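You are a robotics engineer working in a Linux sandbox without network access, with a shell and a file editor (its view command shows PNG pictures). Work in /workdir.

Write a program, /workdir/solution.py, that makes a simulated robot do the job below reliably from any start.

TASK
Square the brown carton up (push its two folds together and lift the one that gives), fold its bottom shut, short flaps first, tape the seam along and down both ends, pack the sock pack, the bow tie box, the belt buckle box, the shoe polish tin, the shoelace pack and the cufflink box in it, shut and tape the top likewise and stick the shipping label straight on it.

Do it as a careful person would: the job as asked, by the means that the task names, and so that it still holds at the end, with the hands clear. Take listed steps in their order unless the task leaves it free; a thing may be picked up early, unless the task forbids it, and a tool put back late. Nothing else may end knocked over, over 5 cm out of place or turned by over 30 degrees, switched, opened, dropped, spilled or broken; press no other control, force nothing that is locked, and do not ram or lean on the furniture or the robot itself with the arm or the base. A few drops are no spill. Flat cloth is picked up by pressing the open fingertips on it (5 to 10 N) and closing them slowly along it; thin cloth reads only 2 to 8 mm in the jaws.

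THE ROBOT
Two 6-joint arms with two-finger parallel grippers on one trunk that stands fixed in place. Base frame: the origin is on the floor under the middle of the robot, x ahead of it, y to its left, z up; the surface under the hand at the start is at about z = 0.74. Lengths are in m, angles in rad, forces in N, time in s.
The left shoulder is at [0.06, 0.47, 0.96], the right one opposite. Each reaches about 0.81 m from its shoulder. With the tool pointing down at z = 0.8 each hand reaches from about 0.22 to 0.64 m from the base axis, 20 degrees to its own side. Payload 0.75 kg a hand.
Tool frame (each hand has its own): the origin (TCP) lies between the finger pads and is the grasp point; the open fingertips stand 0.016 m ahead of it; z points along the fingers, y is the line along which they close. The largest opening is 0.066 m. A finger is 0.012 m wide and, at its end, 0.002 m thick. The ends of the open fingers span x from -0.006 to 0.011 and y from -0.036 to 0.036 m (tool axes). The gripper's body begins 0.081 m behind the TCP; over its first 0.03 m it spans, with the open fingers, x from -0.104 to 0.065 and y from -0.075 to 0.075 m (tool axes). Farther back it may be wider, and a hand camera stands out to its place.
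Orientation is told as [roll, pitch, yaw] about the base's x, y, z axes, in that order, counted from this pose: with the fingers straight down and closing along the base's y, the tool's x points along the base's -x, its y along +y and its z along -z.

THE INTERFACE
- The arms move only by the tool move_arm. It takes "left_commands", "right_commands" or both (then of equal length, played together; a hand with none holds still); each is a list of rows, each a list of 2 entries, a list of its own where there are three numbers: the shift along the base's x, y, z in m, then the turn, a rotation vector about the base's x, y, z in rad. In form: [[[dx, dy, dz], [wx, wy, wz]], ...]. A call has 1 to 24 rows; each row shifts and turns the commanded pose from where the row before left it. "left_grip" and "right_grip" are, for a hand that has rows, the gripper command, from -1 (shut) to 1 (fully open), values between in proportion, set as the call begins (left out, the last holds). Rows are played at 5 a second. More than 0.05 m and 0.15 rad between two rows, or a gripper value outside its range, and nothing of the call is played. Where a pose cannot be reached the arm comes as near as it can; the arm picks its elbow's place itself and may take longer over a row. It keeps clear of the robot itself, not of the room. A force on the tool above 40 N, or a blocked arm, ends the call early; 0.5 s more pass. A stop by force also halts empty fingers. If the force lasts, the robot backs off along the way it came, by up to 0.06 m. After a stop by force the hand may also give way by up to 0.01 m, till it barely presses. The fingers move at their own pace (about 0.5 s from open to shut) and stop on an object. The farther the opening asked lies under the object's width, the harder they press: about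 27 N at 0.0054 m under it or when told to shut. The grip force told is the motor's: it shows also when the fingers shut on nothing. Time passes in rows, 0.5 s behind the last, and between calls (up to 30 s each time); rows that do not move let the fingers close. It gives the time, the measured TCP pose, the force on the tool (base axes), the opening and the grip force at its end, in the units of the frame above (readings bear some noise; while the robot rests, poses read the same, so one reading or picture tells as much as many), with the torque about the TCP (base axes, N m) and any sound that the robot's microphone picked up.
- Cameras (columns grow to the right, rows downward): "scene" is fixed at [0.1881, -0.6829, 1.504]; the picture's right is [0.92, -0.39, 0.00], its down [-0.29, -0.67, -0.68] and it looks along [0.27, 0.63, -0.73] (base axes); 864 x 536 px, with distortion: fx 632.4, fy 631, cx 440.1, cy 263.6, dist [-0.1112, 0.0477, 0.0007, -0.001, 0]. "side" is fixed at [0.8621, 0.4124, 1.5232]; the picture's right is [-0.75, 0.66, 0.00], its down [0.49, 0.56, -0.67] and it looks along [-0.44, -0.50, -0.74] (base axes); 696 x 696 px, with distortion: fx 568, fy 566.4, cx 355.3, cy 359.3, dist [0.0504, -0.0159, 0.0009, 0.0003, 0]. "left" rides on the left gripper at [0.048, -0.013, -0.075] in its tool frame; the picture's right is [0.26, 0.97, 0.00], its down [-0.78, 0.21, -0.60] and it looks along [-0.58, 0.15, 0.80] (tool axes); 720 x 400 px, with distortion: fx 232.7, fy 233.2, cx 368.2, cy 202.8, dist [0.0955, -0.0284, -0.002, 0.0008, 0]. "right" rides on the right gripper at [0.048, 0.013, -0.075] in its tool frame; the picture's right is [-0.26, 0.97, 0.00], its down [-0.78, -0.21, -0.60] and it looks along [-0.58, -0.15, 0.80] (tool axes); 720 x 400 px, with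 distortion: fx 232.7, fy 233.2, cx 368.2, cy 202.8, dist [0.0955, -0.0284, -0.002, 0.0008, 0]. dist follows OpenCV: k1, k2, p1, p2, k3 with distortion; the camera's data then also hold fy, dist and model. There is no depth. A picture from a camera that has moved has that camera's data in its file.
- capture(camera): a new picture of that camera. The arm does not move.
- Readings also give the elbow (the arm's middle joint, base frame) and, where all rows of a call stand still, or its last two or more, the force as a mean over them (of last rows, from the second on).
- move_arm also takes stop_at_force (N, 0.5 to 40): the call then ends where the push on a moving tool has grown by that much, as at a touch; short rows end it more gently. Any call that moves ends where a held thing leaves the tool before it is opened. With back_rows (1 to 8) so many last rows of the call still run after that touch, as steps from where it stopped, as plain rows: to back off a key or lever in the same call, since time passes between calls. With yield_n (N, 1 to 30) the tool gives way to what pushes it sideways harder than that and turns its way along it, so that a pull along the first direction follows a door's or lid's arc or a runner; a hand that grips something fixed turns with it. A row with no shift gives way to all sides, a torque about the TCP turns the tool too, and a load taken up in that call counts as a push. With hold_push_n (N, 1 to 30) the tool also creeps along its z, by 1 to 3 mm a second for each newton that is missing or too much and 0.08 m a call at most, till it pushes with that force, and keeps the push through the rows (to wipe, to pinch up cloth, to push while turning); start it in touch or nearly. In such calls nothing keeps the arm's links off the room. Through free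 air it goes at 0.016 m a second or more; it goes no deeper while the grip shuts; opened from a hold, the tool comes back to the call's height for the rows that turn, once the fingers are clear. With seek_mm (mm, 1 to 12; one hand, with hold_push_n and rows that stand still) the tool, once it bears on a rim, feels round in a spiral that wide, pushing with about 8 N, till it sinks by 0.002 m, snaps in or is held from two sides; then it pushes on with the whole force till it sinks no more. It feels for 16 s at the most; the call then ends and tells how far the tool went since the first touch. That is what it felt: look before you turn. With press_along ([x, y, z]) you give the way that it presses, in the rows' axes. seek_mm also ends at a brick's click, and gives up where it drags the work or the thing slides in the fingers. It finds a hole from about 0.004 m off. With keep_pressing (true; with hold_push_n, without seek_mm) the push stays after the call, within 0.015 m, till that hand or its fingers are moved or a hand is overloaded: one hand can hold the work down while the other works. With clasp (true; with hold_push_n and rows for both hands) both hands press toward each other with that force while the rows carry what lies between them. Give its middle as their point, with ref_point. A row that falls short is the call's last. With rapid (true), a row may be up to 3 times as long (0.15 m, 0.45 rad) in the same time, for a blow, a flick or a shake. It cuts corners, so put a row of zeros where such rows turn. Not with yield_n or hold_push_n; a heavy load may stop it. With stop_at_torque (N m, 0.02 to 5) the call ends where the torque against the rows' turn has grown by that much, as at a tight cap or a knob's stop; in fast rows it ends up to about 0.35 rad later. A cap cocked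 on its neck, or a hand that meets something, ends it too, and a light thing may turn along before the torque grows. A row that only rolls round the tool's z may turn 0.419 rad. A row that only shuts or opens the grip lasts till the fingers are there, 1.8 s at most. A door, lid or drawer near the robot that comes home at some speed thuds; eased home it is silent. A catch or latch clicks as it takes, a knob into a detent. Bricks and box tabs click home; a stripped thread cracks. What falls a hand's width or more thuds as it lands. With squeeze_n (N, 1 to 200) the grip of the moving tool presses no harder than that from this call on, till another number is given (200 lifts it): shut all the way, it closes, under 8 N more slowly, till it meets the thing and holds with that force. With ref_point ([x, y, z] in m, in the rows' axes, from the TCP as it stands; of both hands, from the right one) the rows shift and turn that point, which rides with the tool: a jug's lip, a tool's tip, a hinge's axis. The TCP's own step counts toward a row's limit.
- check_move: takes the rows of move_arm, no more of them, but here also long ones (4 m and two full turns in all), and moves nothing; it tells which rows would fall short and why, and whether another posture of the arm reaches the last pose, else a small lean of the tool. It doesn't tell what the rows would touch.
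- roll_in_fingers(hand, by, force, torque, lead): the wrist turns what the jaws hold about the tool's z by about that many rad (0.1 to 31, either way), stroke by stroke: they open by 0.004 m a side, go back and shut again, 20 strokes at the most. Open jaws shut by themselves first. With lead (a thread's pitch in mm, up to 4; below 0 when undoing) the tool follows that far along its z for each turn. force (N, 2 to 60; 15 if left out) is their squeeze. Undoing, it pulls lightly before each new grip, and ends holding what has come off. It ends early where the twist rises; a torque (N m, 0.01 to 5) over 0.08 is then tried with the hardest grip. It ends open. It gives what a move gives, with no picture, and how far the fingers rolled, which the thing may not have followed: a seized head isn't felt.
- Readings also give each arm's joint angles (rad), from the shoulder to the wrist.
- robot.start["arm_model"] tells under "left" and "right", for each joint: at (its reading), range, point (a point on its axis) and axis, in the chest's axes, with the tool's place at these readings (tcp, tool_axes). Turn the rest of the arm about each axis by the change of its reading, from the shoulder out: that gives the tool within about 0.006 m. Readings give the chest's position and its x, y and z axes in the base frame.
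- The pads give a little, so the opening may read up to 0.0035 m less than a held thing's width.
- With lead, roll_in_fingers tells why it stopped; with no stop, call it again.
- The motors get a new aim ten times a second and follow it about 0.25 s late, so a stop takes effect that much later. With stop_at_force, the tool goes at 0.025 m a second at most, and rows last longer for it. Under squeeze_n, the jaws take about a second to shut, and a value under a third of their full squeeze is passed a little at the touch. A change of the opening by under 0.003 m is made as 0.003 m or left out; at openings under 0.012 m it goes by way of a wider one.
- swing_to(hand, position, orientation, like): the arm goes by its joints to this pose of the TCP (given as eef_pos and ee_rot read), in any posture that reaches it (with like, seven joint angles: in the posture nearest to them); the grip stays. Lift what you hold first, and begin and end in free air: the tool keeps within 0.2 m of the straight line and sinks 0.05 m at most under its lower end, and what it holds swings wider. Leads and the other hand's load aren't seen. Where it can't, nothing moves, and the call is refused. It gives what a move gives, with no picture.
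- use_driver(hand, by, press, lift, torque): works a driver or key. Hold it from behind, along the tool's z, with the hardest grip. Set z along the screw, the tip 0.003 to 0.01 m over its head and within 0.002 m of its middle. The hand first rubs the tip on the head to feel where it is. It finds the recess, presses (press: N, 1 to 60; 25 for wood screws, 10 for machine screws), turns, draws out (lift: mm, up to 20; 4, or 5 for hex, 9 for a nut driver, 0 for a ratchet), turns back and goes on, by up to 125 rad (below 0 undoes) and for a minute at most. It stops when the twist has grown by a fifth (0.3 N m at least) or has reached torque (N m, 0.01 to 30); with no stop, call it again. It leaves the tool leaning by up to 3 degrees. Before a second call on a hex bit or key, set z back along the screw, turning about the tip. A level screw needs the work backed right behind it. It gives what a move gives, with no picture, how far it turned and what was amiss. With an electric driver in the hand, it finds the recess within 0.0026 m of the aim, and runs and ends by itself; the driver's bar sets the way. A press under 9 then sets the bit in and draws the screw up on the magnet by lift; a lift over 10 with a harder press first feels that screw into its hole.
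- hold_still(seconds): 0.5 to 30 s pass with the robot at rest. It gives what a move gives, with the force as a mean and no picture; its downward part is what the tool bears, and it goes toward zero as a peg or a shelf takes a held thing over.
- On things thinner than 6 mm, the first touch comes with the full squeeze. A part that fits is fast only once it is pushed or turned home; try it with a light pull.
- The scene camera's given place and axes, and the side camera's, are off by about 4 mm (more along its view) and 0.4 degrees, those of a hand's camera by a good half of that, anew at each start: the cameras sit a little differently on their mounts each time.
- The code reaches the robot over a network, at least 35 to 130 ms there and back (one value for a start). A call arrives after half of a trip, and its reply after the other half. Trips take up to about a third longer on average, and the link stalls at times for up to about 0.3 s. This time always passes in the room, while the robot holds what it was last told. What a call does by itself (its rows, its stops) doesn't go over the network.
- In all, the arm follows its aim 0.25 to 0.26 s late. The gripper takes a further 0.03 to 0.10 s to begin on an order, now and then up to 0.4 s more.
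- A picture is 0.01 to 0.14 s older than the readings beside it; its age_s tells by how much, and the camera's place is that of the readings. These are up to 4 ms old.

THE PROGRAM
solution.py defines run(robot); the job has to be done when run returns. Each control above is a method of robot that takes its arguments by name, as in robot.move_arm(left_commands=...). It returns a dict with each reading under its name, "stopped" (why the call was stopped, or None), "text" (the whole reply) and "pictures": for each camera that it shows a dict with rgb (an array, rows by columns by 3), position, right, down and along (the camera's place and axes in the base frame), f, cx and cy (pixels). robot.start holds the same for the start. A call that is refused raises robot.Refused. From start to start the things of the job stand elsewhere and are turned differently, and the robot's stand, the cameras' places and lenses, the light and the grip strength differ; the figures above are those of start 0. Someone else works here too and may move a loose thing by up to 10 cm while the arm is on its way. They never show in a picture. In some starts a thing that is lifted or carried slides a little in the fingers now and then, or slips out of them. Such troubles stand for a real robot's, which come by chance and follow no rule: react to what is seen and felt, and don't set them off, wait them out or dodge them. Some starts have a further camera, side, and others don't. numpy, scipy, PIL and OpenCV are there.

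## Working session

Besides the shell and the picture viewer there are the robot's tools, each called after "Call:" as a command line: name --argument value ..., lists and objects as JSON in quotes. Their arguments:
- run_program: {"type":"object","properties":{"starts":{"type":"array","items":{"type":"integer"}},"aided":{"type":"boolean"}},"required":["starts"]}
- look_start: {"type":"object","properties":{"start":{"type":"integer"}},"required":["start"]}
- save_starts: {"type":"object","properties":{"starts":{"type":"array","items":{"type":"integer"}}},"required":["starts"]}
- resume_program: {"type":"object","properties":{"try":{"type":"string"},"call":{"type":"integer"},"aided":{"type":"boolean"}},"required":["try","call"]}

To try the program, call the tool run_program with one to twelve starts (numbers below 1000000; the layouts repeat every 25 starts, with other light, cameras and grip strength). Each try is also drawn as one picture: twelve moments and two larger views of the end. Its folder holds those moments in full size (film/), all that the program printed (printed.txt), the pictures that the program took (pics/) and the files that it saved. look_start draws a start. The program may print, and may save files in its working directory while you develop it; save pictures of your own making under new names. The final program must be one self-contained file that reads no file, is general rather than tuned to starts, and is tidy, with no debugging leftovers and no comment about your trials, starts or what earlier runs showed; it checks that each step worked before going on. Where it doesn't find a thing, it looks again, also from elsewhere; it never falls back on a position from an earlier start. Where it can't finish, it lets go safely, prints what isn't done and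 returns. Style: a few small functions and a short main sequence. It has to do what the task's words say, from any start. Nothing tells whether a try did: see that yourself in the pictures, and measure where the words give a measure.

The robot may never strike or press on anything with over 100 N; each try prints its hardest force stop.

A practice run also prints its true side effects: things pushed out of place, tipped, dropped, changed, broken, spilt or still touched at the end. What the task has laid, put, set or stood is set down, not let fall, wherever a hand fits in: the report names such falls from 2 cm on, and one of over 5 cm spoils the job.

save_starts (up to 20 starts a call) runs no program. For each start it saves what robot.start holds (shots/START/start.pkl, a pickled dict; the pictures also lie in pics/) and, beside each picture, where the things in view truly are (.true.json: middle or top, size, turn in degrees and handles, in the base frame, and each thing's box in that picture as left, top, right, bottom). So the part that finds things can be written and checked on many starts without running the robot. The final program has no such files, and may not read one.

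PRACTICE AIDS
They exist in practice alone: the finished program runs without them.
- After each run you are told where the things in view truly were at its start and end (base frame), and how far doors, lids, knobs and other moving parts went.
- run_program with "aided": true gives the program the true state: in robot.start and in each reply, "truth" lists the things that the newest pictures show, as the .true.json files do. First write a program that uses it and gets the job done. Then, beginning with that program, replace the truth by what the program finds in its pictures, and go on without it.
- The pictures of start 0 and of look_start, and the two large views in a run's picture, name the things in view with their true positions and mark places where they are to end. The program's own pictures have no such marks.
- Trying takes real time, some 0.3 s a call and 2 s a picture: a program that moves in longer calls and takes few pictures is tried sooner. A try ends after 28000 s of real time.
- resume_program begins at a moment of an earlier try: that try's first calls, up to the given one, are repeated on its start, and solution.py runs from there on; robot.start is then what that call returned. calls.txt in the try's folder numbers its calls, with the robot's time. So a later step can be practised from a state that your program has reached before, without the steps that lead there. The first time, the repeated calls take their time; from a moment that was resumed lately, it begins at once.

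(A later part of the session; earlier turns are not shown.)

```bash
cd /workdir && (OMP_NUM_THREADS=1 timeout 560 python3 dev/dry5.py 9 5 097_start213 097_start215 097_start217 097_start219 097_start221 097_start223 > /tmp/a.txt 2>&1 &  OMP_NUM_THREADS=1 timeout 560 python3 dev/dry5.py 9 5 097_start214 097_start216 097_start218 097_start220 097_start222 097_start224 > /tmp/b.txt 2>&1; wait); cat /tmp/a.txt /tmp/b.txt | cut -c1-150
```

```text
097_start213:0 bow tie box [ 0.643  0.284 -1.705] ok 3s
097_start213:1 shoe polish tin [ 0.499  0.088 -0.07 ] ok 2s
097_start213:2 cufflink box [0.367 0.106 1.903] ok 1s
097_start213:3 bow tie box [ 0.567  0.379 -1.705] ok 1s
097_start213:4 sock pack [ 0.264  0.037 -1.939] ok slidel 4s
097_start215:0 belt buckle box [0.36  0.176 1.254] ok 2s
097_start215:1 shoe polish tin [0.405 0.232 0.14 ] ok 1s
097_start215:2 shoe polish tin [0.444 0.118 0.14 ] ok 1s
097_start215:3 bow tie box [0.609 0.382 1.638] ok 1s
097_start215:4 sock pack [0.301 0.087 0.372] ok slidel 2s
097_start217:0 shoelace pack [ 0.431  0.103 -0.787] ok 1s
097_start217:1 shoelace pack [ 0.463  0.036 -0.787] ok slidel 2s
097_start217:2 cufflink box [0.334 0.162 0.397] ok 1s
097_start217:3 bow tie box [ 0.638  0.231 -1.603] ok 1s
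097_start217:4 cufflink box [0.274 0.102 0.397] ok 1s
097_start219:0 sock pack [ 0.319  0.319 -1.745] ok aside 11s
097_start219:1 cufflink box [0.307 0.186 2.851] ok 2s
097_start219:2 shoe polish tin [0.528 0.055 0.026] ok 2s
097_start219:3 sock pack [ 0.325  0.324 -1.745] ok slidel 4s
097_start219:4 bow tie box [0.699 0.172 2.808] ok slidel 1s
097_start221:0 shoe polish tin [0.407 0.152 0.042] ok 1s
097_start221:1 sock pack [0.342 0.133 0.378] ok 1s
097_start221:2 sock pack [0.356 0.108 0.378] ok 1s
097_start221:3 bow tie box [0.637 0.269 0.067] ok 1s
097_start221:4 shoe polish tin [0.382 0.193 0.042] ok 1s
097_start223:0 cufflink box [0.438 0.186 1.702] ok 1s
097_start223:1 shoe polish tin [0.485 0.184 0.106] ok 1s
097_start223:2 belt buckle box [0.419 0.182 1.594] ok 3s
097_start223:3 bow tie box [0.652 0.352 2.644] ok 2s
097_start223:4 bow tie box [0.661 0.379 2.644] ok 2s
097_start214:0 shoe polish tin [ 0.359  0.205 -0.017] ok 1s
097_start214:1 bow tie box [0.495 0.029 0.098] ok slidel 3s
097_start214:2 shoelace pack [0.375 0.189 0.745] ok 2s
097_start214:3 belt buckle box [0.432 0.182 4.613] ok 1s
097_start214:4 cufflink box [0.516 0.138 2.7  ] ok 1s
097_start216:0 sock pack [0.261 0.039 1.184] ok slidel 4s
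097_start216:1 sock pack [0.34  0.114 1.184] ok aside 7s
097_start216:2 belt buckle box [0.325 0.111 1.502] ok slidel 4s
097_start216:3 bow tie box [0.671 0.299 1.421] ok slidel 2s
097_start216:4 bow tie box [0.633 0.285 1.421] ok 1s
097_start218:0 shoe polish tin [ 0.607  0.279 -0.112] ok 1s
097_start218:1 shoelace pack [0.477 0.114 0.012] ok 1s
097_start218:2 sock pack [0.373 0.107 0.077] ok slidel 2s
097_start218:3 belt buckle box [0.392 0.172 1.873] ok 1s
097_start218:4 shoe polish tin [ 0.478  0.197 -0.112] ok 2s
097_start220:0 belt buckle box [0.403 0.17  1.598] ok 1s
097_start220:1 cufflink box [0.566 0.254 0.398] ok 2s
097_start220:2 sock pack [0.42  0.165 1.295] ok 1s
097_start220:3 sock pack [0.321 0.256 1.295] ok 2s
097_start220:4 bow tie box [0.386 0.098 3.307] ok slidel 3s
097_start222:0 cufflink box [0.393 0.24  2.562] ok 1s
097_start222:1 shoelace pack [0.499 0.093 2.53 ] ok 2s
097_start222:2 sock pack [0.382 0.163 0.009] ok 2s
097_start222:3 shoe polish tin [0.533 0.145 0.218] ok 2s
097_start222:4 cufflink box [0.364 0.185 2.562] ok 3s
097_start224:0 shoelace pack [0.697 0.376 2.151] ok 1s
097_start224:1 cufflink box [0.27  0.213 1.448] ok 3s
097_start224:2 shoe polish tin [0.381 0.266 0.141] ok 3s
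097_start224:3 sock pack [0.271 0.134 1.113] ok 3s
097_start224:4 shoe polish tin [0.486 0.218 0.141] ok 2s
```

```bash
cd /workdir && (OMP_NUM_THREADS=1 LAST=3 timeout 560 python3 dev/dry3.py 097_start213 097_start215 097_start217 097_start219 097_start221 097_start223 > /tmp/a.txt 2>&1 &  OMP_NUM_THREADS=1 LAST=3 timeout 560 python3 dev/dry3.py 097_start214 097_start216 097_start218 097_start220 097_start222 097_start224 > /tmp/b.txt 2>&1; wait); cat /tmp/a.txt /tmp/b.txt | cut -c1-200; python3 final.py && python3 -m pyflakes solution.py 2>&1 | head; grep -n "def route" -A42 solution.py | head -70
```

```text
13 097_start213 ok drag 2 slides 0 bow t@0.59,0.30:12 sock @0.27,0.10:11 shoel@0.55,0.06:9 37s
15 097_start215 ok drag 0 slides 0 bow t@0.60,0.32:12 sock @0.27,0.13:12 15s
17 097_start217 ok drag 0 slides 0 bow t@0.58,0.22:12 sock @0.59,0.33:12 shoel@0.51,0.08:11 29s
19 097_start219 ok drag 2 slides 0 bow t@0.65,0.20:12 sock @0.32,0.38:12 shoel@0.65,0.28:12 47s
21 097_start221 ok drag 0 slides 0 bow t@0.58,0.26:12 sock @0.28,0.12:12 shoel@0.47,0.14:11 21s
23 097_start223 ok drag 0 slides 0 bow t@0.66,0.30:12 sock @0.33,0.14:12 shoel@0.42,0.14:12 38s
14 097_start214 ok drag 1 slides 0 sock @0.32,0.14:12 shoel@0.43,0.19:12 29s
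16 097_start216 ok drag 1 slides 0 bow t@0.58,0.30:12 sock @0.27,0.09:7 shoel@0.62,0.38:12 19s
18 097_start218 ok drag 1 slides 0 bow t@0.64,0.37:12 sock @0.35,0.16:12 15s
20 097_start220 ok drag 0 slides 0 bow t@0.44,0.15:9 shoel@0.54,0.13:12 16s
22 097_start222 ok drag 0 slides 0 bow t@0.64,0.30:12 sock @0.33,0.15:12 shoel@0.54,0.14:12 36s
24 097_start224 ok drag 0 slides 0 bow t@0.59,0.34:12 shoel@0.62,0.42:12 17s
3114 lines, longest 118 over 0
python3.13: No module named pyflakes
587:def route(arm, goal, other, solids):
588-    """Corners of a joint path to the goal that keeps clear of the solids and of the other arm; a load goes the lowest
589-    of several. Near an end each part of the arm may come as close to a solid as it is there, or failing that as close
590-    as any part is.
591-    """
592-    stacked = stack(ROOM + solids)
593-    them = body(other, other.q)
594-    chance = np.random.default_rng(0)
595-
596-    def room(q):
597-        mine = body(arm, q)
598-        return np.r_[gaps(mine, stacked).min(pooled).ravel(), apart(mine, them) - 0.015, own_room(mine) + 0.015]
599-
600-    def free(q):
601-        return (
602-            room(q)
603-            >= np.min([np.minimum(0.025, there - 0.004 + 0.03 * np.abs(q - end).max()) for end, there in ends], 0)
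604-        ).all()
605-
606-    def clear(a, b):
607-        n = int(np.abs((b - a) * [1, 1, 1, 0.5, 0.6, 0.35]).max() / 0.035) + 1
608-        return all(free(a + (b - a) * k / n) for k in sorted(range(1, n + 1), key=lambda k: -(k & -k)))
609-
610-    for pooled in ((), 0):
611-        ends = [(q, room(q)) for q in (arm.q, goal)]
612-        if clear(arm.q, goal):
613-            return [goal]
614-        ways = [
615-            shorten(way, clear)
616-            for way in (join(arm.q, goal, clear, chance) for _ in range(4 if len(arm.held) else 1)) if way
617-        ]
618-        if ways:
619-            return min(
620-                ways,
621-                key=lambda way: max(arm.pose(q)[0][2] for a, b in zip(way, way[1:]) for q in np.linspace(a, b, 5))
622-            )[1:]
623-    raise Unreachable('there is no free way for the arm')
624-
625-
626-def posture(arm, poses, fits=lambda path: True):
627-    """Joints for the first of the poses from which all of them can be followed."""
628-    seen = []
629-    paths = []
```

```bash
cd /workdir && cp solution.py final_101.py && rm -rf src_101 && cp -r src src_101 && grep -c "open(\|pickle\|truth" solution.py; grep -n "open(" solution.py | head
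```

```text
2
2159:def push_open(job, poke_height):
2205:        push_open(job, poke_height)
```

Call:
run_program --starts '[225,226,227,228,229,230,231,232,233,234,235,236]' --aided false

```text
start 225: the program ran to its end; ended at 2211 s after 1196 calls; force stops 0; side effects: none; picture: runs/101_start225/film.png
truly, at the start (base frame, m): brown carton middle [0.48, -0.085, 0.742], turned -90.0 degrees; sock pack middle [0.342, 0.129, 0.759], turned -67.0 degrees; brown carton inside top [0.433, -0.085, 0.828], turned -90.0 degrees; bow tie box middle [0.44, 0.12, 0.753], turned -92.0 degrees; belt buckle box middle [0.43, 0.212, 0.752], turned -29.0 degrees; shoe polish tin middle [0.523, 0.225, 0.751], turned -90.0 degrees; shoelace pack middle [0.51, 0.088, 0.75], turned 89.0 degrees; cufflink box middle [0.63, 0.07, 0.755], turned 119.0 degrees; shipping label middle [0.64, 0.175, 0.815], turned -90.0 degrees; small sail middle [0.405, 0.331, 0.779], turned -90.0 degrees; small sail middle [0.405, 0.386, 0.779], turned -90.0 degrees; topmast middle [0.54, 0.305, 0.783], turned -70.0 degrees; small sail middle [0.405, 0.441, 0.779], turned -90.0 degrees; topmast middle [0.54, 0.365, 0.783], turned -80.0 degrees; sail stand middle [0.405, 0.385, 0.77], turned -90.0 degrees; topmast middle [0.54, 0.425, 0.783], turned -90.0 degrees
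truly, at the end (base frame, m): brown carton middle [0.434, -0.004, 0.795], turned -33.0 degrees; sock pack middle [0.406, -0.047, 0.766], turned -32.0 degrees; brown carton inside top [0.386, -0.076, 0.748], turned -33.0 degrees; bow tie box middle [0.367, -0.103, 0.76], turned -33.0 degrees; belt buckle box middle [0.409, -0.047, 0.797], turned -28.0 degrees; shoe polish tin middle [0.405, -0.046, 0.82], turned -155.0 degrees; shoelace pack middle [0.367, -0.104, 0.783], turned 147.0 degrees; shipping label middle [0.408, -0.041, 0.85], turned -123.0 degrees; lifeboat middle [0.355, 0.715, 0.748], turned -100.0 degrees; ship cabin middle [0.37, 0.865, 0.759], turned -82.0 degrees; model cannon middle [0.356, 0.582, 0.751], turned -115.0 degrees; large sail middle [0.405, 0.981, 0.784], turned -90.0 degrees
truly, parts that move: brown carton front bottom flap turns from 90 (shut) to 0 (open) degrees: 0 at the start, -40.1 to 90.6 on the way, 90 at the end; brown carton left bottom flap turns from 90 (shut) to 0 (open) degrees: 0 at the start, 0 to 158.5 on the way, 89.7 at the end; brown carton back bottom flap turns from 90 (shut) to 0 (open) degrees: 0 at the start, -40.7 to 90.6 on the way, 90 at the end; brown carton right bottom flap turns from 90 (shut) to 0 (open) degrees: -0 at the start, -0 to 161 on the way, 89.7 at the end; brown carton left wall turns from 90 (shut) to 0 (open) degrees: 2 at the start, 2 to 135 on the way, 90 at the end; brown carton back wall turns from 90 (shut) to 0 (open) degrees: 178 at the start, 45 to 178 on the way, 90 at the end; brown carton right wall turns from 90 (shut) to 0 (open) degrees: 2 at the start, 2 to 93 on the way, 90 at the end; brown carton back top flap turns from 90 (shut) to 0 (open) degrees: 0 at the start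, -38.5 to 90.6 on the way, 90.1 at the end

start 226: the program ran to its end; ended at 2560 s after 1360 calls; force stops 0; side effects: none; picture: runs/101_start226/film.png
truly, at the start (base frame, m): brown carton middle [0.468, -0.1, 0.742], turned -65.0 degrees; sock pack middle [0.352, 0.13, 0.759], turned -177.0 degrees; brown carton inside top [0.425, -0.12, 0.828], turned -65.0 degrees; bow tie box middle [0.463, 0.122, 0.753], turned -141.0 degrees; belt buckle box middle [0.427, 0.224, 0.752], turned 52.0 degrees; shoe polish tin middle [0.511, 0.233, 0.751], turned -92.0 degrees; shoelace pack middle [0.561, 0.13, 0.75], turned -71.0 degrees; cufflink box middle [0.312, 0.27, 0.755], turned -97.0 degrees; shipping label middle [0.649, 0.141, 0.815], turned -82.0 degrees; brown carton left bottom flap middle [0.369, -0.108, 0.749], turned to 0.0 degrees (shut 90.0, open 0.0); brown carton front bottom flap middle [0.381, -0.141, 0.742], turned to 0.0 degrees (shut 90.0, open 0.0); small sail middle [0.405, 0.331, 0.779], turned -90.0 degrees; brown carton left wall middle [0.453, -0.069, 0.749], turned to 2.0 degrees (shut 90.0, open 0.0); brown carton back bottom flap middle [0.453, -0.295, 0.752], turned to 0.0 degrees (shut 90.0, open 0.0); small sail middle [0.405, 0.386, 0.779], turned -90.0 degrees; brown carton left top flap middle [0.537, -0.03, 0.749], turned to 0.0 degrees (shut 90.0, open 0.0)
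truly, at the end (base frame, m): brown carton middle [0.422, -0.007, 0.795], turned -32.0 degrees; sock pack middle [0.395, -0.047, 0.766], turned -30.0 degrees; brown carton inside top [0.376, -0.081, 0.748], turned -32.0 degrees; bow tie box middle [0.356, -0.108, 0.76], turned -31.0 degrees; belt buckle box middle [0.398, -0.051, 0.797], turned -32.0 degrees; shoe polish tin middle [0.396, -0.051, 0.82], turned 144.0 degrees; shoelace pack middle [0.358, -0.106, 0.783], turned -34.0 degrees; cufflink box middle [0.363, -0.111, 0.808], turned 150.0 degrees; shipping label middle [0.399, -0.048, 0.85], turned -122.0 degrees; lifeboat middle [0.355, 0.715, 0.748], turned -100.0 degrees; ship cabin middle [0.37, 0.865, 0.759], turned -82.0 degrees; model cannon middle [0.356, 0.582, 0.751], turned -115.0 degrees; large sail middle [0.405, 0.981, 0.784], turned -90.0 degrees
truly, parts that move: brown carton left bottom flap turns from 90 (shut) to 0 (open) degrees: 0 at the start, 0 to 165.2 on the way, 89.7 at the end; brown carton front bottom flap turns from 90 (shut) to 0 (open) degrees: 0 at the start, -37.4 to 90.8 on the way, 90 at the end; brown carton left wall turns from 90 (shut) to 0 (open) degrees: 2 at the start, 2 to 135 on the way, 89.8 at the end; brown carton back bottom flap turns from 90 (shut) to 0 (open) degrees: 0 at the start, -43.9 to 90.7 on the way, 90 at the end; brown carton left top flap turns from 90 (shut) to 0 (open) degrees: 0 at the start, 0 to 165 on the way, 97.6 at the end; brown carton back wall turns from 90 (shut) to 0 (open) degrees: 178 at the start, 45 to 178 on the way, 90.2 at the end; brown carton right bottom flap turns from 90 (shut) to 0 (open) degrees: -0 at the start, -0 to 155.7 on the way, 89.8 at the end; brown carton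 right wall turns from 90 (shut) to 0 (open) degrees: 2 at the start, 2 to 135 on the way, 89.8 at the end

start 227: the program ran to its end; ended at 3325 s after 1810 calls; force stops 0; side effects: none; picture: runs/101_start227/film.png
truly, at the start (base frame, m): brown carton middle [0.355, -0.232, 0.742], turned -87.0 degrees; sock pack middle [0.302, -0.048, 0.759], turned -93.0 degrees; brown carton inside top [0.308, -0.234, 0.828], turned -87.0 degrees; bow tie box middle [0.393, -0.05, 0.753], turned 162.0 degrees; belt buckle box middle [0.618, -0.181, 0.752], turned -121.0 degrees; shoe polish tin middle [0.403, 0.05, 0.751], turned -110.0 degrees; shoelace pack middle [0.497, 0.006, 0.75], turned 146.0 degrees; cufflink box middle [0.287, 0.057, 0.755], turned -97.0 degrees; shipping label middle [0.593, 0.047, 0.815], turned -97.0 degrees; brown carton back top flap middle [0.461, -0.396, 0.752], turned to 0.0 degrees (shut 90.0, open 0.0); brown carton back wall middle [0.365, -0.401, 0.752], turned to 178.0 degrees (shut 90.0, open 0.0); brown carton front top flap middle [0.451, -0.226, 0.742], turned to 0.0 degrees (shut 90.0, open 0.0); brown carton left top flap middle [0.445, -0.191, 0.749], turned to 0.0 degrees (shut 90.0, open 0.0); small sail middle [0.355, 0.181, 0.779], turned -90.0 degrees; brown carton back bottom flap middle [0.269, -0.407, 0.752], turned to 0.0 degrees (shut 90.0, open 0.0); brown carton left wall middle [0.353, -0.196, 0.749], turned to 2.0 degrees (shut 90.0, open 0.0)
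truly, at the end (base frame, m): brown carton middle [0.441, 0.016, 0.795], turned -34.0 degrees; sock pack middle [0.407, -0.027, 0.766], turned -24.0 degrees; brown carton inside top [0.392, -0.056, 0.748], turned -34.0 degrees; bow tie box middle [0.371, -0.085, 0.76], turned 147.0 degrees; belt buckle box middle [0.415, -0.031, 0.797], turned -42.0 degrees; shoe polish tin middle [0.41, -0.025, 0.82], turned -133.0 degrees; shoelace pack middle [0.369, -0.083, 0.783], turned 146.0 degrees; cufflink box middle [0.373, -0.085, 0.808], turned -124.0 degrees; shipping label middle [0.593, 0.047, 0.815], turned -97.0 degrees
truly, parts that move: brown carton back top flap turns from 90 (shut) to 0 (open) degrees: 0 at the start, -38.5 to 90.7 on the way, 89.1 at the end; brown carton back wall turns from 90 (shut) to 0 (open) degrees: 178 at the start, 45 to 178 on the way, 89.9 at the end; brown carton front top flap turns from 90 (shut) to 0 (open) degrees: 0 at the start, -41.8 to 90.7 on the way, 90.7 at the end; brown carton left top flap turns from 90 (shut) to 0 (open) degrees: 0 at the start, 0 to 162.2 on the way, 97.3 at the end; brown carton back bottom flap turns from 90 (shut) to 0 (open) degrees: 0 at the start, -43.4 to 90.7 on the way, 90 at the end; brown carton left wall turns from 90 (shut) to 0 (open) degrees: 2 at the start, 2 to 135 on the way, 90.1 at the end; brown carton front bottom flap turns from 90 (shut) to 0 (open) degrees: 0 at the start, -38.2 to 90.7 on the way, 90 at the end; brown carton left bottom flap turns from 90 (shut) to 0 (open) degrees: 0 at the start, 0 to 159 on the way, 89.7 at the end
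Stopped because the label does not show on the carton. Not done: stick the label on

start 228: the program ran to its end; ended at 2665 s after 1351 calls; force stops 0; side effects: none; picture: runs/101_start228/film.png
truly, at the start (base frame, m): brown carton middle [0.468, -0.167, 0.742], turned -75.0 degrees; sock pack middle [0.296, 0.029, 0.759], turned -93.0 degrees; brown carton inside top [0.422, -0.179, 0.828], turned -75.0 degrees; bow tie box middle [0.373, 0.067, 0.753], turned -99.0 degrees; belt buckle box middle [0.377, 0.177, 0.752], turned -94.0 degrees; shoe polish tin middle [0.49, 0.178, 0.751], turned -99.0 degrees; shoelace pack middle [0.503, 0.055, 0.75], turned -41.0 degrees; cufflink box middle [0.297, 0.187, 0.755], turned -91.0 degrees; shipping label middle [0.628, 0.096, 0.815], turned -80.0 degrees; brown carton back bottom flap middle [0.419, -0.356, 0.752], turned to 0.0 degrees (shut 90.0, open 0.0); brown carton front bottom flap middle [0.375, -0.192, 0.742], turned to 0.0 degrees (shut 90.0, open 0.0); brown carton left bottom flap middle [0.369, -0.157, 0.749], turned to 0.0 degrees (shut 90.0, open 0.0); brown carton back wall middle [0.512, -0.331, 0.752], turned to 178.0 degrees (shut 90.0, open 0.0); brown carton left wall middle [0.458, -0.133, 0.749], turned to 2.0 degrees (shut 90.0, open 0.0); small sail middle [0.355, 0.281, 0.779], turned -90.0 degrees; brown carton back top flap middle [0.605, -0.306, 0.752], turned to 0.0 degrees (shut 90.0, open 0.0)
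truly, at the end (base frame, m): brown carton middle [0.436, -0.022, 0.795], turned -33.0 degrees; sock pack middle [0.408, -0.062, 0.766], turned -33.0 degrees; brown carton inside top [0.389, -0.094, 0.748], turned -33.0 degrees; bow tie box middle [0.366, -0.12, 0.76], turned -24.0 degrees; belt buckle box middle [0.411, -0.062, 0.797], turned 144.0 degrees; shoe polish tin middle [0.408, -0.064, 0.82], turned 158.0 degrees; shoelace pack middle [0.368, -0.124, 0.783], turned -34.0 degrees; cufflink box middle [0.372, -0.124, 0.808], turned 147.0 degrees; shipping label middle [0.414, -0.058, 0.85], turned -122.0 degrees; ship cabin middle [0.32, 0.815, 0.759], turned -82.0 degrees; lifeboat middle [0.305, 0.665, 0.748], turned -100.0 degrees; large sail middle [0.355, 0.931, 0.784], turned -90.0 degrees; model cannon middle [0.306, 0.532, 0.751], turned -115.0 degrees; sail stand middle [0.355, 0.985, 0.775], turned -90.0 degrees; ship hull middle [0.5, 0.645, 0.791], turned -90.0 degrees
truly, parts that move: brown carton back bottom flap turns from 90 (shut) to 0 (open) degrees: 0 at the start, -42.6 to 90.6 on the way, 90 at the end; brown carton front bottom flap turns from 90 (shut) to 0 (open) degrees: 0 at the start, -37.4 to 90.6 on the way, 90 at the end; brown carton left bottom flap turns from 90 (shut) to 0 (open) degrees: 0 at the start, 0 to 157.4 on the way, 89.7 at the end; brown carton back wall turns from 90 (shut) to 0 (open) degrees: 178 at the start, 45 to 178 on the way, 89.9 at the end; brown carton left wall turns from 90 (shut) to 0 (open) degrees: 2 at the start, 2 to 135 on the way, 90.1 at the end; brown carton back top flap turns from 90 (shut) to 0 (open) degrees: 0 at the start, -37.2 to 90.5 on the way, 90.1 at the end; brown carton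 front top flap turns from 90 (shut) to 0 (open) degrees: 0 at the start, -40.9 to 90.5 on the way, 90.5 at the end; brown carton left top flap turns from 90 (shut) to 0 (open) degrees: 0 at the start, 0 to 159.2 on the way, 94.2 at the end

start 229: the program ran to its end; ended at 2240 s after 1161 calls; force stops 0; side effects: none; picture: runs/101_start229/film.png
truly, at the start (base frame, m): brown carton middle [0.497, -0.168, 0.742], turned -108.0 degrees; sock pack middle [0.299, -0.048, 0.759], turned -53.0 degrees; brown carton inside top [0.452, -0.153, 0.828], turned -108.0 degrees; bow tie box middle [0.384, 0.064, 0.753], turned -101.0 degrees; belt buckle box middle [0.379, 0.183, 0.752], turned 97.0 degrees; shoe polish tin middle [0.48, 0.191, 0.751], turned -98.0 degrees; shoelace pack middle [0.517, 0.055, 0.75], turned -98.0 degrees; cufflink box middle [0.286, 0.1, 0.755], turned -173.0 degrees; shipping label middle [0.635, 0.119, 0.815], turned -75.0 degrees; small sail middle [0.355, 0.281, 0.779], turned -90.0 degrees; small sail middle [0.355, 0.336, 0.779], turned -90.0 degrees; topmast middle [0.49, 0.255, 0.783], turned -70.0 degrees; sail stand middle [0.355, 0.335, 0.77], turned -90.0 degrees; small sail middle [0.355, 0.391, 0.779], turned -90.0 degrees; topmast middle [0.49, 0.315, 0.783], turned -80.0 degrees; brown carton left bottom flap middle [0.42, -0.106, 0.749], turned to 0.0 degrees (shut 90.0, open 0.0)
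truly, at the end (base frame, m): brown carton middle [0.436, 0.003, 0.795], turned -34.0 degrees; sock pack middle [0.404, -0.034, 0.765], turned -35.0 degrees; brown carton inside top [0.387, -0.069, 0.748], turned -34.0 degrees; bow tie box middle [0.366, -0.092, 0.759], turned -34.0 degrees; belt buckle box middle [0.408, -0.037, 0.795], turned -39.0 degrees; shoe polish tin middle [0.41, -0.041, 0.818], turned 135.0 degrees; shoelace pack middle [0.372, -0.098, 0.781], turned -32.0 degrees; cufflink box middle [0.375, -0.101, 0.806], turned 58.0 degrees; shipping label middle [0.412, -0.033, 0.85], turned -124.0 degrees; ship cabin middle [0.32, 0.815, 0.759], turned -82.0 degrees; lifeboat middle [0.305, 0.665, 0.748], turned -100.0 degrees; large sail middle [0.355, 0.931, 0.784], turned -90.0 degrees; model cannon middle [0.306, 0.532, 0.751], turned -115.0 degrees; sail stand middle [0.355, 0.985, 0.775], turned -90.0 degrees; ship hull middle [0.5, 0.645, 0.791], turned -90.0 degrees
truly, parts that move: brown carton left bottom flap turns from 90 (shut) to 0 (open) degrees: 0 at the start, 0 to 159.9 on the way, 89.7 at the end; brown carton front bottom flap turns from 90 (shut) to 0 (open) degrees: 0 at the start, -38.1 to 90.6 on the way, 90 at the end; brown carton back bottom flap turns from 90 (shut) to 0 (open) degrees: 0 at the start, -43 to 90.6 on the way, 90 at the end; brown carton right bottom flap turns from 90 (shut) to 0 (open) degrees: -0 at the start, -0 to 163.4 on the way, 93.2 at the end; brown carton back wall turns from 90 (shut) to 0 (open) degrees: 178 at the start, 45 to 178 on the way, 90.9 at the end; brown carton right wall turns from 90 (shut) to 0 (open) degrees: 2 at the start, 2 to 135 on the way, 89.1 at the end; brown carton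 back top flap turns from 90 (shut) to 0 (open) degrees: 0 at the start, -37.7 to 90.7 on the way, 90.1 at the end; brown carton right top flap turns from 90 (shut) to 0 (open) degrees: -0 at the start, -0 to 162.6 on the way, 96.2 at the end

start 230: the program ran to its end; ended at 2304 s after 1177 calls; force stops 0; side effects: none; picture: runs/101_start230/film.png
truly, at the start (base frame, m): brown carton middle [0.422, -0.145, 0.742], turned -72.0 degrees; sock pack middle [0.306, 0.055, 0.759], turned 84.0 degrees; brown carton inside top [0.377, -0.16, 0.828], turned -72.0 degrees; bow tie box middle [0.394, 0.072, 0.753], turned -105.0 degrees; belt buckle box middle [0.588, 0.011, 0.752], turned -174.0 degrees; shoe polish tin middle [0.522, 0.126, 0.751], turned -113.0 degrees; shoelace pack middle [0.486, 0.044, 0.75], turned -160.0 degrees; cufflink box middle [0.348, 0.176, 0.755], turned 146.0 degrees; shipping label middle [0.619, 0.14, 0.815], turned -93.0 degrees; brown carton front bottom flap middle [0.33, -0.175, 0.742], turned to 0.0 degrees (shut 90.0, open 0.0); brown carton left bottom flap middle [0.323, -0.14, 0.749], turned to 0.0 degrees (shut 90.0, open 0.0); brown carton back bottom flap middle [0.382, -0.336, 0.752], turned to 0.0 degrees (shut 90.0, open 0.0); brown carton left wall middle [0.411, -0.112, 0.749], turned to 2.0 degrees (shut 90.0, open 0.0); small sail middle [0.355, 0.282, 0.779], turned -90.0 degrees; brown carton back wall middle [0.474, -0.307, 0.752], turned to 178.0 degrees (shut 90.0, open 0.0); brown carton right bottom flap middle [0.397, -0.369, 0.745], turned to -0.0 degrees (shut 90.0, open 0.0)
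truly, at the end (base frame, m): brown carton middle [0.428, -0.007, 0.795], turned -33.0 degrees; sock pack middle [0.401, -0.045, 0.766], turned 148.0 degrees; brown carton inside top [0.38, -0.08, 0.748], turned -33.0 degrees; belt buckle box middle [0.408, -0.052, 0.797], turned 149.0 degrees; shoelace pack middle [0.361, -0.108, 0.783], turned 147.0 degrees; cufflink box middle [0.363, -0.109, 0.808], turned 57.0 degrees; shipping label middle [0.403, -0.045, 0.85], turned -124.0 degrees; ship cabin middle [0.32, 0.815, 0.759], turned -82.0 degrees; lifeboat middle [0.305, 0.665, 0.748], turned -100.0 degrees; large sail middle [0.355, 0.932, 0.784], turned -90.0 degrees; model cannon middle [0.306, 0.532, 0.751], turned -115.0 degrees; sail stand middle [0.355, 0.985, 0.775], turned -90.0 degrees; ship hull middle [0.5, 0.646, 0.791], turned -90.0 degrees
truly, parts that move: brown carton front bottom flap turns from 90 (shut) to 0 (open) degrees: 0 at the start, -38.3 to 90.5 on the way, 90 at the end; brown carton left bottom flap turns from 90 (shut) to 0 (open) degrees: 0 at the start, 0 to 161.7 on the way, 89.7 at the end; brown carton back bottom flap turns from 90 (shut) to 0 (open) degrees: 0 at the start, -42.5 to 90.5 on the way, 90 at the end; brown carton left wall turns from 90 (shut) to 0 (open) degrees: 2 at the start, 2 to 135 on the way, 90.7 at the end; brown carton back wall turns from 90 (shut) to 0 (open) degrees: 178 at the start, 45 to 178 on the way, 89.3 at the end; brown carton right bottom flap turns from 90 (shut) to 0 (open) degrees: -0 at the start, -0 to 159.3 on the way, 89.7 at the end; brown carton right wall turns from 90 (shut) to 0 (open) degrees: 2 at the start, 2 to 135 on the way, 90.7 at the end; brown carton back top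 flap turns from 90 (shut) to 0 (open) degrees: 0 at the start, -38.1 to 90.7 on the way, 90.1 at the end

start 231: the program ran to its end; ended at 1805 s after 845 calls; force stops 0; side effects: none; picture: runs/101_start231/film.png
truly, at the start (base frame, m): brown carton middle [0.386, -0.121, 0.742], turned -79.0 degrees; sock pack middle [0.336, 0.082, 0.759], turned 123.0 degrees; brown carton inside top [0.34, -0.13, 0.828], turned -79.0 degrees; bow tie box middle [0.462, 0.098, 0.753], turned -94.0 degrees; belt buckle box middle [0.444, 0.243, 0.752], turned -89.0 degrees; shoe polish tin middle [0.564, 0.219, 0.751], turned -71.0 degrees; shoelace pack middle [0.567, 0.129, 0.75], turned 35.0 degrees; cufflink box middle [0.336, 0.225, 0.755], turned -75.0 degrees; shipping label middle [0.681, 0.146, 0.815], turned -80.0 degrees; brown carton left bottom flap middle [0.288, -0.104, 0.749], turned to 0.0 degrees (shut 90.0, open 0.0); brown carton front bottom flap middle [0.291, -0.14, 0.742], turned to 0.0 degrees (shut 90.0, open 0.0); small sail middle [0.405, 0.331, 0.779], turned -90.0 degrees; brown carton left wall middle [0.379, -0.087, 0.749], turned to 2.0 degrees (shut 90.0, open 0.0); small sail middle [0.405, 0.386, 0.779], turned -90.0 degrees; brown carton back bottom flap middle [0.324, -0.306, 0.752], turned to 0.0 degrees (shut 90.0, open 0.0); brown carton left top flap middle [0.47, -0.069, 0.749], turned to 0.0 degrees (shut 90.0, open 0.0)
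truly, at the end (base frame, m): brown carton middle [0.334, -0.143, 0.879], turned -34.0 degrees; sock pack middle [0.313, 0.145, 0.759], turned 178.0 degrees; brown carton inside top [0.383, -0.071, 0.926], turned -34.0 degrees; bow tie box middle [0.456, 0.135, 0.753], turned -15.0 degrees; belt buckle box middle [0.444, 0.243, 0.752], turned -89.0 degrees; shoe polish tin middle [0.564, 0.219, 0.751], turned -71.0 degrees; shoelace pack middle [0.567, 0.129, 0.75], turned 35.0 degrees; cufflink box middle [0.336, 0.225, 0.755], turned -75.0 degrees; shipping label middle [0.681, 0.146, 0.815], turned -80.0 degrees; lifeboat middle [0.355, 0.715, 0.748], turned -100.0 degrees; ship cabin middle [0.37, 0.865, 0.759], turned -82.0 degrees; model cannon middle [0.356, 0.582, 0.751], turned -115.0 degrees; large sail middle [0.405, 0.981, 0.784], turned -90.0 degrees
truly, parts that move: brown carton left bottom flap turns from 90 (shut) to 0 (open) degrees: 0 at the start, 0 to 163.3 on the way, 96.4 at the end; brown carton front bottom flap turns from 90 (shut) to 0 (open) degrees: 0 at the start, -38.6 to 90.7 on the way, 53.7 at the end; brown carton left wall turns from 90 (shut) to 0 (open) degrees: 2 at the start, 2 to 135 on the way, 87.7 at the end; brown carton back bottom flap turns from 90 (shut) to 0 (open) degrees: 0 at the start, -43.3 to 90.7 on the way, 53.7 at the end; brown carton left top flap turns from 90 (shut) to 0 (open) degrees: 0 at the start, 0 to 0 on the way, -0 at the end; brown carton back wall turns from 90 (shut) to 0 (open) degrees: 178 at the start, 45 to 178 on the way, 92.3 at the end; brown carton right wall turns from 90 (shut) to 0 (open) degrees: 2 at the start, 2 to 135 on the way, 87.7 at the end; brown carton right bottom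 flap turns from 90 (shut) to 0 (open) degrees: -0 at the start, -0 to 161.3 on the way, 95 at the end
The tape gun is not back in its place.
Stopped because the tape gun is lost. Not done: tape the bottom, lay it down, stand it top up, spread the top flaps, pack the goods, fold the top shut, tape the top, stick the label on

start 232: the program ran to its end; ended at 2351 s after 1230 calls; force stops 0; side effects: none; picture: runs/101_start232/film.png
truly, at the start (base frame, m): brown carton middle [0.43, -0.135, 0.742], turned -90.0 degrees; sock pack middle [0.305, 0.07, 0.759], turned -87.0 degrees; brown carton inside top [0.383, -0.135, 0.828], turned -90.0 degrees; bow tie box middle [0.39, 0.07, 0.753], turned -92.0 degrees; belt buckle box middle [0.39, 0.177, 0.752], turned -87.0 degrees; shoe polish tin middle [0.493, 0.037, 0.751], turned -67.0 degrees; shoelace pack middle [0.596, -0.021, 0.75], turned -93.0 degrees; cufflink box middle [0.31, 0.2, 0.755], turned 180.0 degrees; shipping label middle [0.59, 0.125, 0.815], turned -90.0 degrees; small sail middle [0.355, 0.281, 0.779], turned -90.0 degrees; small sail middle [0.355, 0.336, 0.779], turned -90.0 degrees; brown carton left bottom flap middle [0.338, -0.1, 0.749], turned to 0.0 degrees (shut 90.0, open 0.0); brown carton front bottom flap middle [0.334, -0.135, 0.742], turned to 0.0 degrees (shut 90.0, open 0.0); topmast middle [0.49, 0.255, 0.783], turned -70.0 degrees; brown carton left wall middle [0.43, -0.1, 0.749], turned to 2.0 degrees (shut 90.0, open 0.0); brown carton back bottom flap middle [0.334, -0.305, 0.752], turned to 0.0 degrees (shut 90.0, open 0.0)
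truly, at the end (base frame, m): brown carton middle [0.426, -0.004, 0.795], turned -33.0 degrees; sock pack middle [0.393, -0.043, 0.765], turned 147.0 degrees; brown carton inside top [0.378, -0.076, 0.748], turned -33.0 degrees; bow tie box middle [0.356, -0.105, 0.76], turned -34.0 degrees; belt buckle box middle [0.398, -0.046, 0.795], turned 136.0 degrees; shoe polish tin middle [0.396, -0.05, 0.818], turned -149.0 degrees; shoelace pack middle [0.359, -0.105, 0.783], turned -32.0 degrees; cufflink box middle [0.361, -0.104, 0.808], turned 56.0 degrees; shipping label middle [0.403, -0.045, 0.85], turned -123.0 degrees; ship cabin middle [0.32, 0.815, 0.759], turned -82.0 degrees; lifeboat middle [0.305, 0.665, 0.748], turned -100.0 degrees; large sail middle [0.355, 0.931, 0.784], turned -90.0 degrees; model cannon middle [0.306, 0.532, 0.751], turned -115.0 degrees; sail stand middle [0.355, 0.985, 0.775], turned -90.0 degrees; ship hull middle [0.5, 0.645, 0.791], turned -90.0 degrees
truly, parts that move: brown carton left bottom flap turns from 90 (shut) to 0 (open) degrees: 0 at the start, 0 to 164.5 on the way, 89.7 at the end; brown carton front bottom flap turns from 90 (shut) to 0 (open) degrees: 0 at the start, -40.1 to 91.2 on the way, 90 at the end; brown carton left wall turns from 90 (shut) to 0 (open) degrees: 2 at the start, 2 to 135 on the way, 89.8 at the end; brown carton back bottom flap turns from 90 (shut) to 0 (open) degrees: 0 at the start, -42.8 to 91.2 on the way, 90 at the end; brown carton back wall turns from 90 (shut) to 0 (open) degrees: 178 at the start, 45 to 178 on the way, 90.2 at the end; brown carton right wall turns from 90 (shut) to 0 (open) degrees: 2 at the start, 2 to 135 on the way, 89.8 at the end; brown carton right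 bottom flap turns from 90 (shut) to 0 (open) degrees: -0 at the start, -0 to 156.5 on the way, 89.9 at the end; brown carton back top flap turns from 90 (shut) to 0 (open) degrees: 0 at the start, -38.1 to 90.5 on the way, 90.1 at the end

start 233: the program ran to its end; ended at 2119 s after 1133 calls; force stops 0; side effects: none; picture: runs/101_start233/film.png
truly, at the start (base frame, m): brown carton middle [0.43, -0.135, 0.742], turned -90.0 degrees; sock pack middle [0.305, 0.07, 0.759], turned -87.0 degrees; brown carton inside top [0.383, -0.135, 0.828], turned -90.0 degrees; bow tie box middle [0.4, 0.062, 0.753], turned 86.0 degrees; belt buckle box middle [0.394, 0.2, 0.752], turned 141.0 degrees; shoe polish tin middle [0.473, 0.175, 0.751], turned -90.0 degrees; shoelace pack middle [0.49, 0.057, 0.75], turned 12.0 degrees; cufflink box middle [0.304, 0.198, 0.755], turned 100.0 degrees; shipping label middle [0.59, 0.125, 0.815], turned -90.0 degrees; brown carton left wall middle [0.43, -0.1, 0.749], turned to 2.0 degrees (shut 90.0, open 0.0); brown carton left bottom flap middle [0.338, -0.1, 0.749], turned to 0.0 degrees (shut 90.0, open 0.0); brown carton front bottom flap middle [0.334, -0.135, 0.742], turned to 0.0 degrees (shut 90.0, open 0.0); brown carton left top flap middle [0.522, -0.1, 0.749], turned to 0.0 degrees (shut 90.0, open 0.0); small sail middle [0.355, 0.281, 0.779], turned -90.0 degrees; brown carton front top flap middle [0.526, -0.135, 0.742], turned to 0.0 degrees (shut 90.0, open 0.0); brown carton back wall middle [0.43, -0.305, 0.752], turned to 178.0 degrees (shut 90.0, open 0.0)
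truly, at the end (base frame, m): brown carton middle [0.432, -0.003, 0.795], turned -34.0 degrees; sock pack middle [0.405, -0.046, 0.766], turned 145.0 degrees; brown carton inside top [0.384, -0.074, 0.748], turned -34.0 degrees; bow tie box middle [0.365, -0.102, 0.76], turned -35.0 degrees; belt buckle box middle [0.408, -0.047, 0.797], turned 143.0 degrees; shoelace pack middle [0.364, -0.105, 0.783], turned -35.0 degrees; cufflink box middle [0.369, -0.106, 0.808], turned 56.0 degrees; shipping label middle [0.408, -0.039, 0.85], turned -125.0 degrees; ship cabin middle [0.32, 0.815, 0.759], turned -82.0 degrees; lifeboat middle [0.305, 0.665, 0.748], turned -100.0 degrees; large sail middle [0.355, 0.931, 0.784], turned -90.0 degrees; model cannon middle [0.306, 0.532, 0.751], turned -115.0 degrees; sail stand middle [0.355, 0.985, 0.775], turned -90.0 degrees; ship hull middle [0.5, 0.645, 0.791], turned -90.0 degrees
truly, parts that move: brown carton left wall turns from 90 (shut) to 0 (open) degrees: 2 at the start, 2 to 135 on the way, 89.8 at the end; brown carton left bottom flap turns from 90 (shut) to 0 (open) degrees: 0 at the start, 0 to 150.8 on the way, 89.7 at the end; brown carton front bottom flap turns from 90 (shut) to 0 (open) degrees: 0 at the start, -38 to 90.5 on the way, 90 at the end; brown carton left top flap turns from 90 (shut) to 0 (open) degrees: 0 at the start, 0 to 157.5 on the way, 93.2 at the end; brown carton front top flap turns from 90 (shut) to 0 (open) degrees: 0 at the start, -38.9 to 90.6 on the way, 90.5 at the end; brown carton back wall turns from 90 (shut) to 0 (open) degrees: 178 at the start, 45 to 178 on the way, 90.2 at the end; brown carton back bottom flap turns from 90 (shut) to 0 (open) degrees: 0 at the start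, -42.6 to 90.4 on the way, 90 at the end; brown carton right wall turns from 90 (shut) to 0 (open) degrees: 2 at the start, 2 to 135 on the way, 89.8 at the end

start 234: the program ran to its end; ended at 2696 s after 1417 calls; force stops 0; side effects: none; picture: runs/101_start234/film.png
truly, at the start (base frame, m): brown carton middle [0.574, -0.297, 0.742], turned -92.0 degrees; sock pack middle [0.342, -0.022, 0.759], turned -84.0 degrees; brown carton inside top [0.527, -0.295, 0.828], turned -92.0 degrees; bow tie box middle [0.387, -0.153, 0.753], turned -91.0 degrees; belt buckle box middle [0.445, 0.036, 0.752], turned -87.0 degrees; shoe polish tin middle [0.546, 0.01, 0.751], turned -94.0 degrees; shoelace pack middle [0.501, -0.094, 0.75], turned -156.0 degrees; cufflink box middle [0.31, 0.101, 0.755], turned 12.0 degrees; shipping label middle [0.64, -0.085, 0.815], turned -85.0 degrees; small sail middle [0.405, 0.131, 0.779], turned -90.0 degrees; small sail middle [0.405, 0.186, 0.779], turned -90.0 degrees; sail stand middle [0.405, 0.185, 0.77], turned -90.0 degrees; small sail middle [0.405, 0.241, 0.779], turned -90.0 degrees; topmast middle [0.54, 0.105, 0.783], turned -70.0 degrees; brown carton left bottom flap middle [0.483, -0.258, 0.749], turned to 0.0 degrees (shut 90.0, open 0.0); brown carton front bottom flap middle [0.477, -0.293, 0.742], turned to 0.0 degrees (shut 90.0, open 0.0)
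truly, at the end (base frame, m): brown carton middle [0.42, 0.002, 0.795], turned -41.0 degrees; sock pack middle [0.39, -0.037, 0.766], turned -39.0 degrees; brown carton inside top [0.363, -0.063, 0.748], turned -41.0 degrees; bow tie box middle [0.344, -0.093, 0.76], turned -33.0 degrees; belt buckle box middle [0.391, -0.038, 0.797], turned -32.0 degrees; shoe polish tin middle [0.386, -0.036, 0.82], turned -142.0 degrees; shoelace pack middle [0.347, -0.093, 0.783], turned 139.0 degrees; cufflink box middle [0.348, -0.091, 0.808], turned -45.0 degrees; shipping label middle [0.388, -0.037, 0.85], turned -131.0 degrees; large sail middle [0.405, 0.781, 0.784], turned -90.0 degrees; ship cabin middle [0.37, 0.665, 0.759], turned -82.0 degrees; sail stand middle [0.405, 0.835, 0.775], turned -90.0 degrees; lifeboat middle [0.355, 0.515, 0.748], turned -100.0 degrees
truly, parts that move: brown carton left bottom flap turns from 90 (shut) to 0 (open) degrees: 0 at the start, 0 to 156.7 on the way, 89.7 at the end; brown carton front bottom flap turns from 90 (shut) to 0 (open) degrees: 0 at the start, -37.3 to 90.4 on the way, 90 at the end; brown carton back bottom flap turns from 90 (shut) to 0 (open) degrees: 0 at the start, -45 to 90.4 on the way, 90 at the end; brown carton left wall turns from 90 (shut) to 0 (open) degrees: 2 at the start, 2 to 135 on the way, 88.9 at the end; brown carton right bottom flap turns from 90 (shut) to 0 (open) degrees: -0 at the start, -0 to 155.3 on the way, 89.7 at the end; brown carton back wall turns from 90 (shut) to 0 (open) degrees: 178 at the start, 45 to 178 on the way, 91 at the end; brown carton right wall turns from 90 (shut) to 0 (open) degrees: 2 at the start, 2 to 135 on the way, 88.9 at the end; brown carton right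 top flap turns from 90 (shut) to 0 (open) degrees: -0 at the start, -0 to 156.1 on the way, 91.4 at the end

start 235: the program ran to its end; ended at 2072 s after 1086 calls; force stops 0; side effects: none; picture: runs/101_start235/film.png
truly, at the start (base frame, m): brown carton middle [0.418, -0.131, 0.742], turned -93.0 degrees; sock pack middle [0.353, 0.123, 0.759], turned -84.0 degrees; brown carton inside top [0.371, -0.129, 0.828], turned -93.0 degrees; bow tie box middle [0.464, 0.084, 0.753], turned -84.0 degrees; belt buckle box middle [0.437, 0.25, 0.752], turned 15.0 degrees; shoe polish tin middle [0.574, 0.196, 0.751], turned -96.0 degrees; shoelace pack middle [0.575, 0.038, 0.75], turned -111.0 degrees; cufflink box middle [0.343, 0.215, 0.755], turned -107.0 degrees; shipping label middle [0.673, 0.154, 0.815], turned -85.0 degrees; brown carton back wall middle [0.41, -0.301, 0.752], turned to 178.0 degrees (shut 90.0, open 0.0); small sail middle [0.405, 0.331, 0.779], turned -90.0 degrees; brown carton back top flap middle [0.507, -0.305, 0.752], turned to 0.0 degrees (shut 90.0, open 0.0); brown carton right wall middle [0.409, -0.336, 0.745], turned to 2.0 degrees (shut 90.0, open 0.0); brown carton back bottom flap middle [0.314, -0.297, 0.752], turned to 0.0 degrees (shut 90.0, open 0.0); brown carton left wall middle [0.419, -0.096, 0.749], turned to 2.0 degrees (shut 90.0, open 0.0); brown carton front top flap middle [0.514, -0.135, 0.742], turned to 0.0 degrees (shut 90.0, open 0.0)
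truly, at the end (base frame, m): brown carton middle [0.429, 0.002, 0.795], turned -34.0 degrees; sock pack middle [0.403, -0.038, 0.766], turned 146.0 degrees; brown carton inside top [0.38, -0.07, 0.748], turned -34.0 degrees; bow tie box middle [0.368, -0.103, 0.759], turned -35.0 degrees; belt buckle box middle [0.41, -0.044, 0.797], turned 158.0 degrees; shoe polish tin middle [0.4, -0.04, 0.82], turned -99.0 degrees; shoelace pack middle [0.359, -0.099, 0.781], turned -33.0 degrees; cufflink box middle [0.363, -0.098, 0.806], turned 149.0 degrees; shipping label middle [0.408, -0.038, 0.85], turned -123.0 degrees; lifeboat middle [0.355, 0.715, 0.748], turned -100.0 degrees; ship cabin middle [0.37, 0.865, 0.759], turned -82.0 degrees; model cannon middle [0.356, 0.582, 0.751], turned -115.0 degrees; large sail middle [0.405, 0.981, 0.784], turned -90.0 degrees
truly, parts that move: brown carton back wall turns from 90 (shut) to 0 (open) degrees: 178 at the start, 45 to 178 on the way, 90.8 at the end; brown carton back top flap turns from 90 (shut) to 0 (open) degrees: 0 at the start, -38.5 to 90.6 on the way, 90.1 at the end; brown carton right wall turns from 90 (shut) to 0 (open) degrees: 2 at the start, 2 to 135 on the way, 89.2 at the end; brown carton back bottom flap turns from 90 (shut) to 0 (open) degrees: 0 at the start, -42.1 to 90.5 on the way, 90 at the end; brown carton left wall turns from 90 (shut) to 0 (open) degrees: 2 at the start, 2 to 94.7 on the way, 89.2 at the end; brown carton front top flap turns from 90 (shut) to 0 (open) degrees: 0 at the start, -41.7 to 90.5 on the way, 90.5 at the end; brown carton right top flap turns from 90 (shut) to 0 (open) degrees: -0 at the start, -0 to 162.5 on the way, 96.1 at the end; brown carton right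 bottom flap turns from 90 (shut) to 0 (open) degrees: -0 at the start, -0 to 163.4 on the way, 89.7 at the end

start 236: the program ran to its end; ended at 2077 s after 1087 calls; force stops 0; side effects: none; picture: runs/101_start236/film.png
truly, at the start (base frame, m): brown carton middle [0.48, -0.085, 0.742], turned -90.0 degrees; sock pack middle [0.356, 0.097, 0.759], turned 85.0 degrees; brown carton inside top [0.433, -0.085, 0.828], turned -90.0 degrees; bow tie box middle [0.44, 0.12, 0.753], turned -92.0 degrees; belt buckle box middle [0.44, 0.227, 0.752], turned -87.0 degrees; shoe polish tin middle [0.507, 0.178, 0.751], turned -87.0 degrees; shoelace pack middle [0.61, 0.275, 0.75], turned 0.0 degrees; cufflink box middle [0.318, 0.214, 0.755], turned 92.0 degrees; shipping label middle [0.64, 0.175, 0.815], turned -90.0 degrees; small sail middle [0.405, 0.332, 0.779], turned -90.0 degrees; brown carton left bottom flap middle [0.388, -0.05, 0.749], turned to 0.0 degrees (shut 90.0, open 0.0); brown carton front bottom flap middle [0.384, -0.085, 0.742], turned to 0.0 degrees (shut 90.0, open 0.0); small sail middle [0.405, 0.387, 0.779], turned -90.0 degrees; brown carton left wall middle [0.48, -0.05, 0.749], turned to 2.0 degrees (shut 90.0, open 0.0); topmast middle [0.54, 0.305, 0.783], turned -70.0 degrees; brown carton back bottom flap middle [0.384, -0.255, 0.752], turned to 0.0 degrees (shut 90.0, open 0.0)
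truly, at the end (base frame, m): brown carton middle [0.431, 0.0, 0.795], turned -34.0 degrees; sock pack middle [0.398, -0.039, 0.766], turned 148.0 degrees; brown carton inside top [0.382, -0.072, 0.748], turned -34.0 degrees; bow tie box middle [0.365, -0.102, 0.76], turned -33.0 degrees; belt buckle box middle [0.403, -0.044, 0.797], turned 147.0 degrees; shoe polish tin middle [0.394, -0.038, 0.82], turned -34.0 degrees; shoelace pack middle [0.36, -0.1, 0.783], turned -31.0 degrees; cufflink box middle [0.36, -0.098, 0.808], turned -122.0 degrees; shipping label middle [0.407, -0.038, 0.85], turned -124.0 degrees; lifeboat middle [0.355, 0.715, 0.748], turned -100.0 degrees; ship cabin middle [0.37, 0.865, 0.759], turned -82.0 degrees; model cannon middle [0.356, 0.582, 0.751], turned -115.0 degrees; large sail middle [0.405, 0.982, 0.784], turned -90.0 degrees
truly, parts that move: brown carton left bottom flap turns from 90 (shut) to 0 (open) degrees: 0 at the start, 0 to 157.4 on the way, 89.7 at the end; brown carton front bottom flap turns from 90 (shut) to 0 (open) degrees: 0 at the start, -38.5 to 90.7 on the way, 90 at the end; brown carton left wall turns from 90 (shut) to 0 (open) degrees: 2 at the start, 2 to 94.3 on the way, 89.4 at the end; brown carton back bottom flap turns from 90 (shut) to 0 (open) degrees: 0 at the start, -42.6 to 90.6 on the way, 90 at the end; brown carton right bottom flap turns from 90 (shut) to 0 (open) degrees: -0 at the start, -0 to 162.4 on the way, 89.7 at the end; brown carton back wall turns from 90 (shut) to 0 (open) degrees: 178 at the start, 45 to 178 on the way, 90.6 at the end; brown carton right wall turns from 90 (shut) to 0 (open) degrees: 2 at the start, 2 to 135 on the way, 89.4 at the end; brown carton back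 top flap turns from 90 (shut) to 0 (open) degrees: 0 at the start, -39.8 to 90.6 on the way, 90 at the end
```

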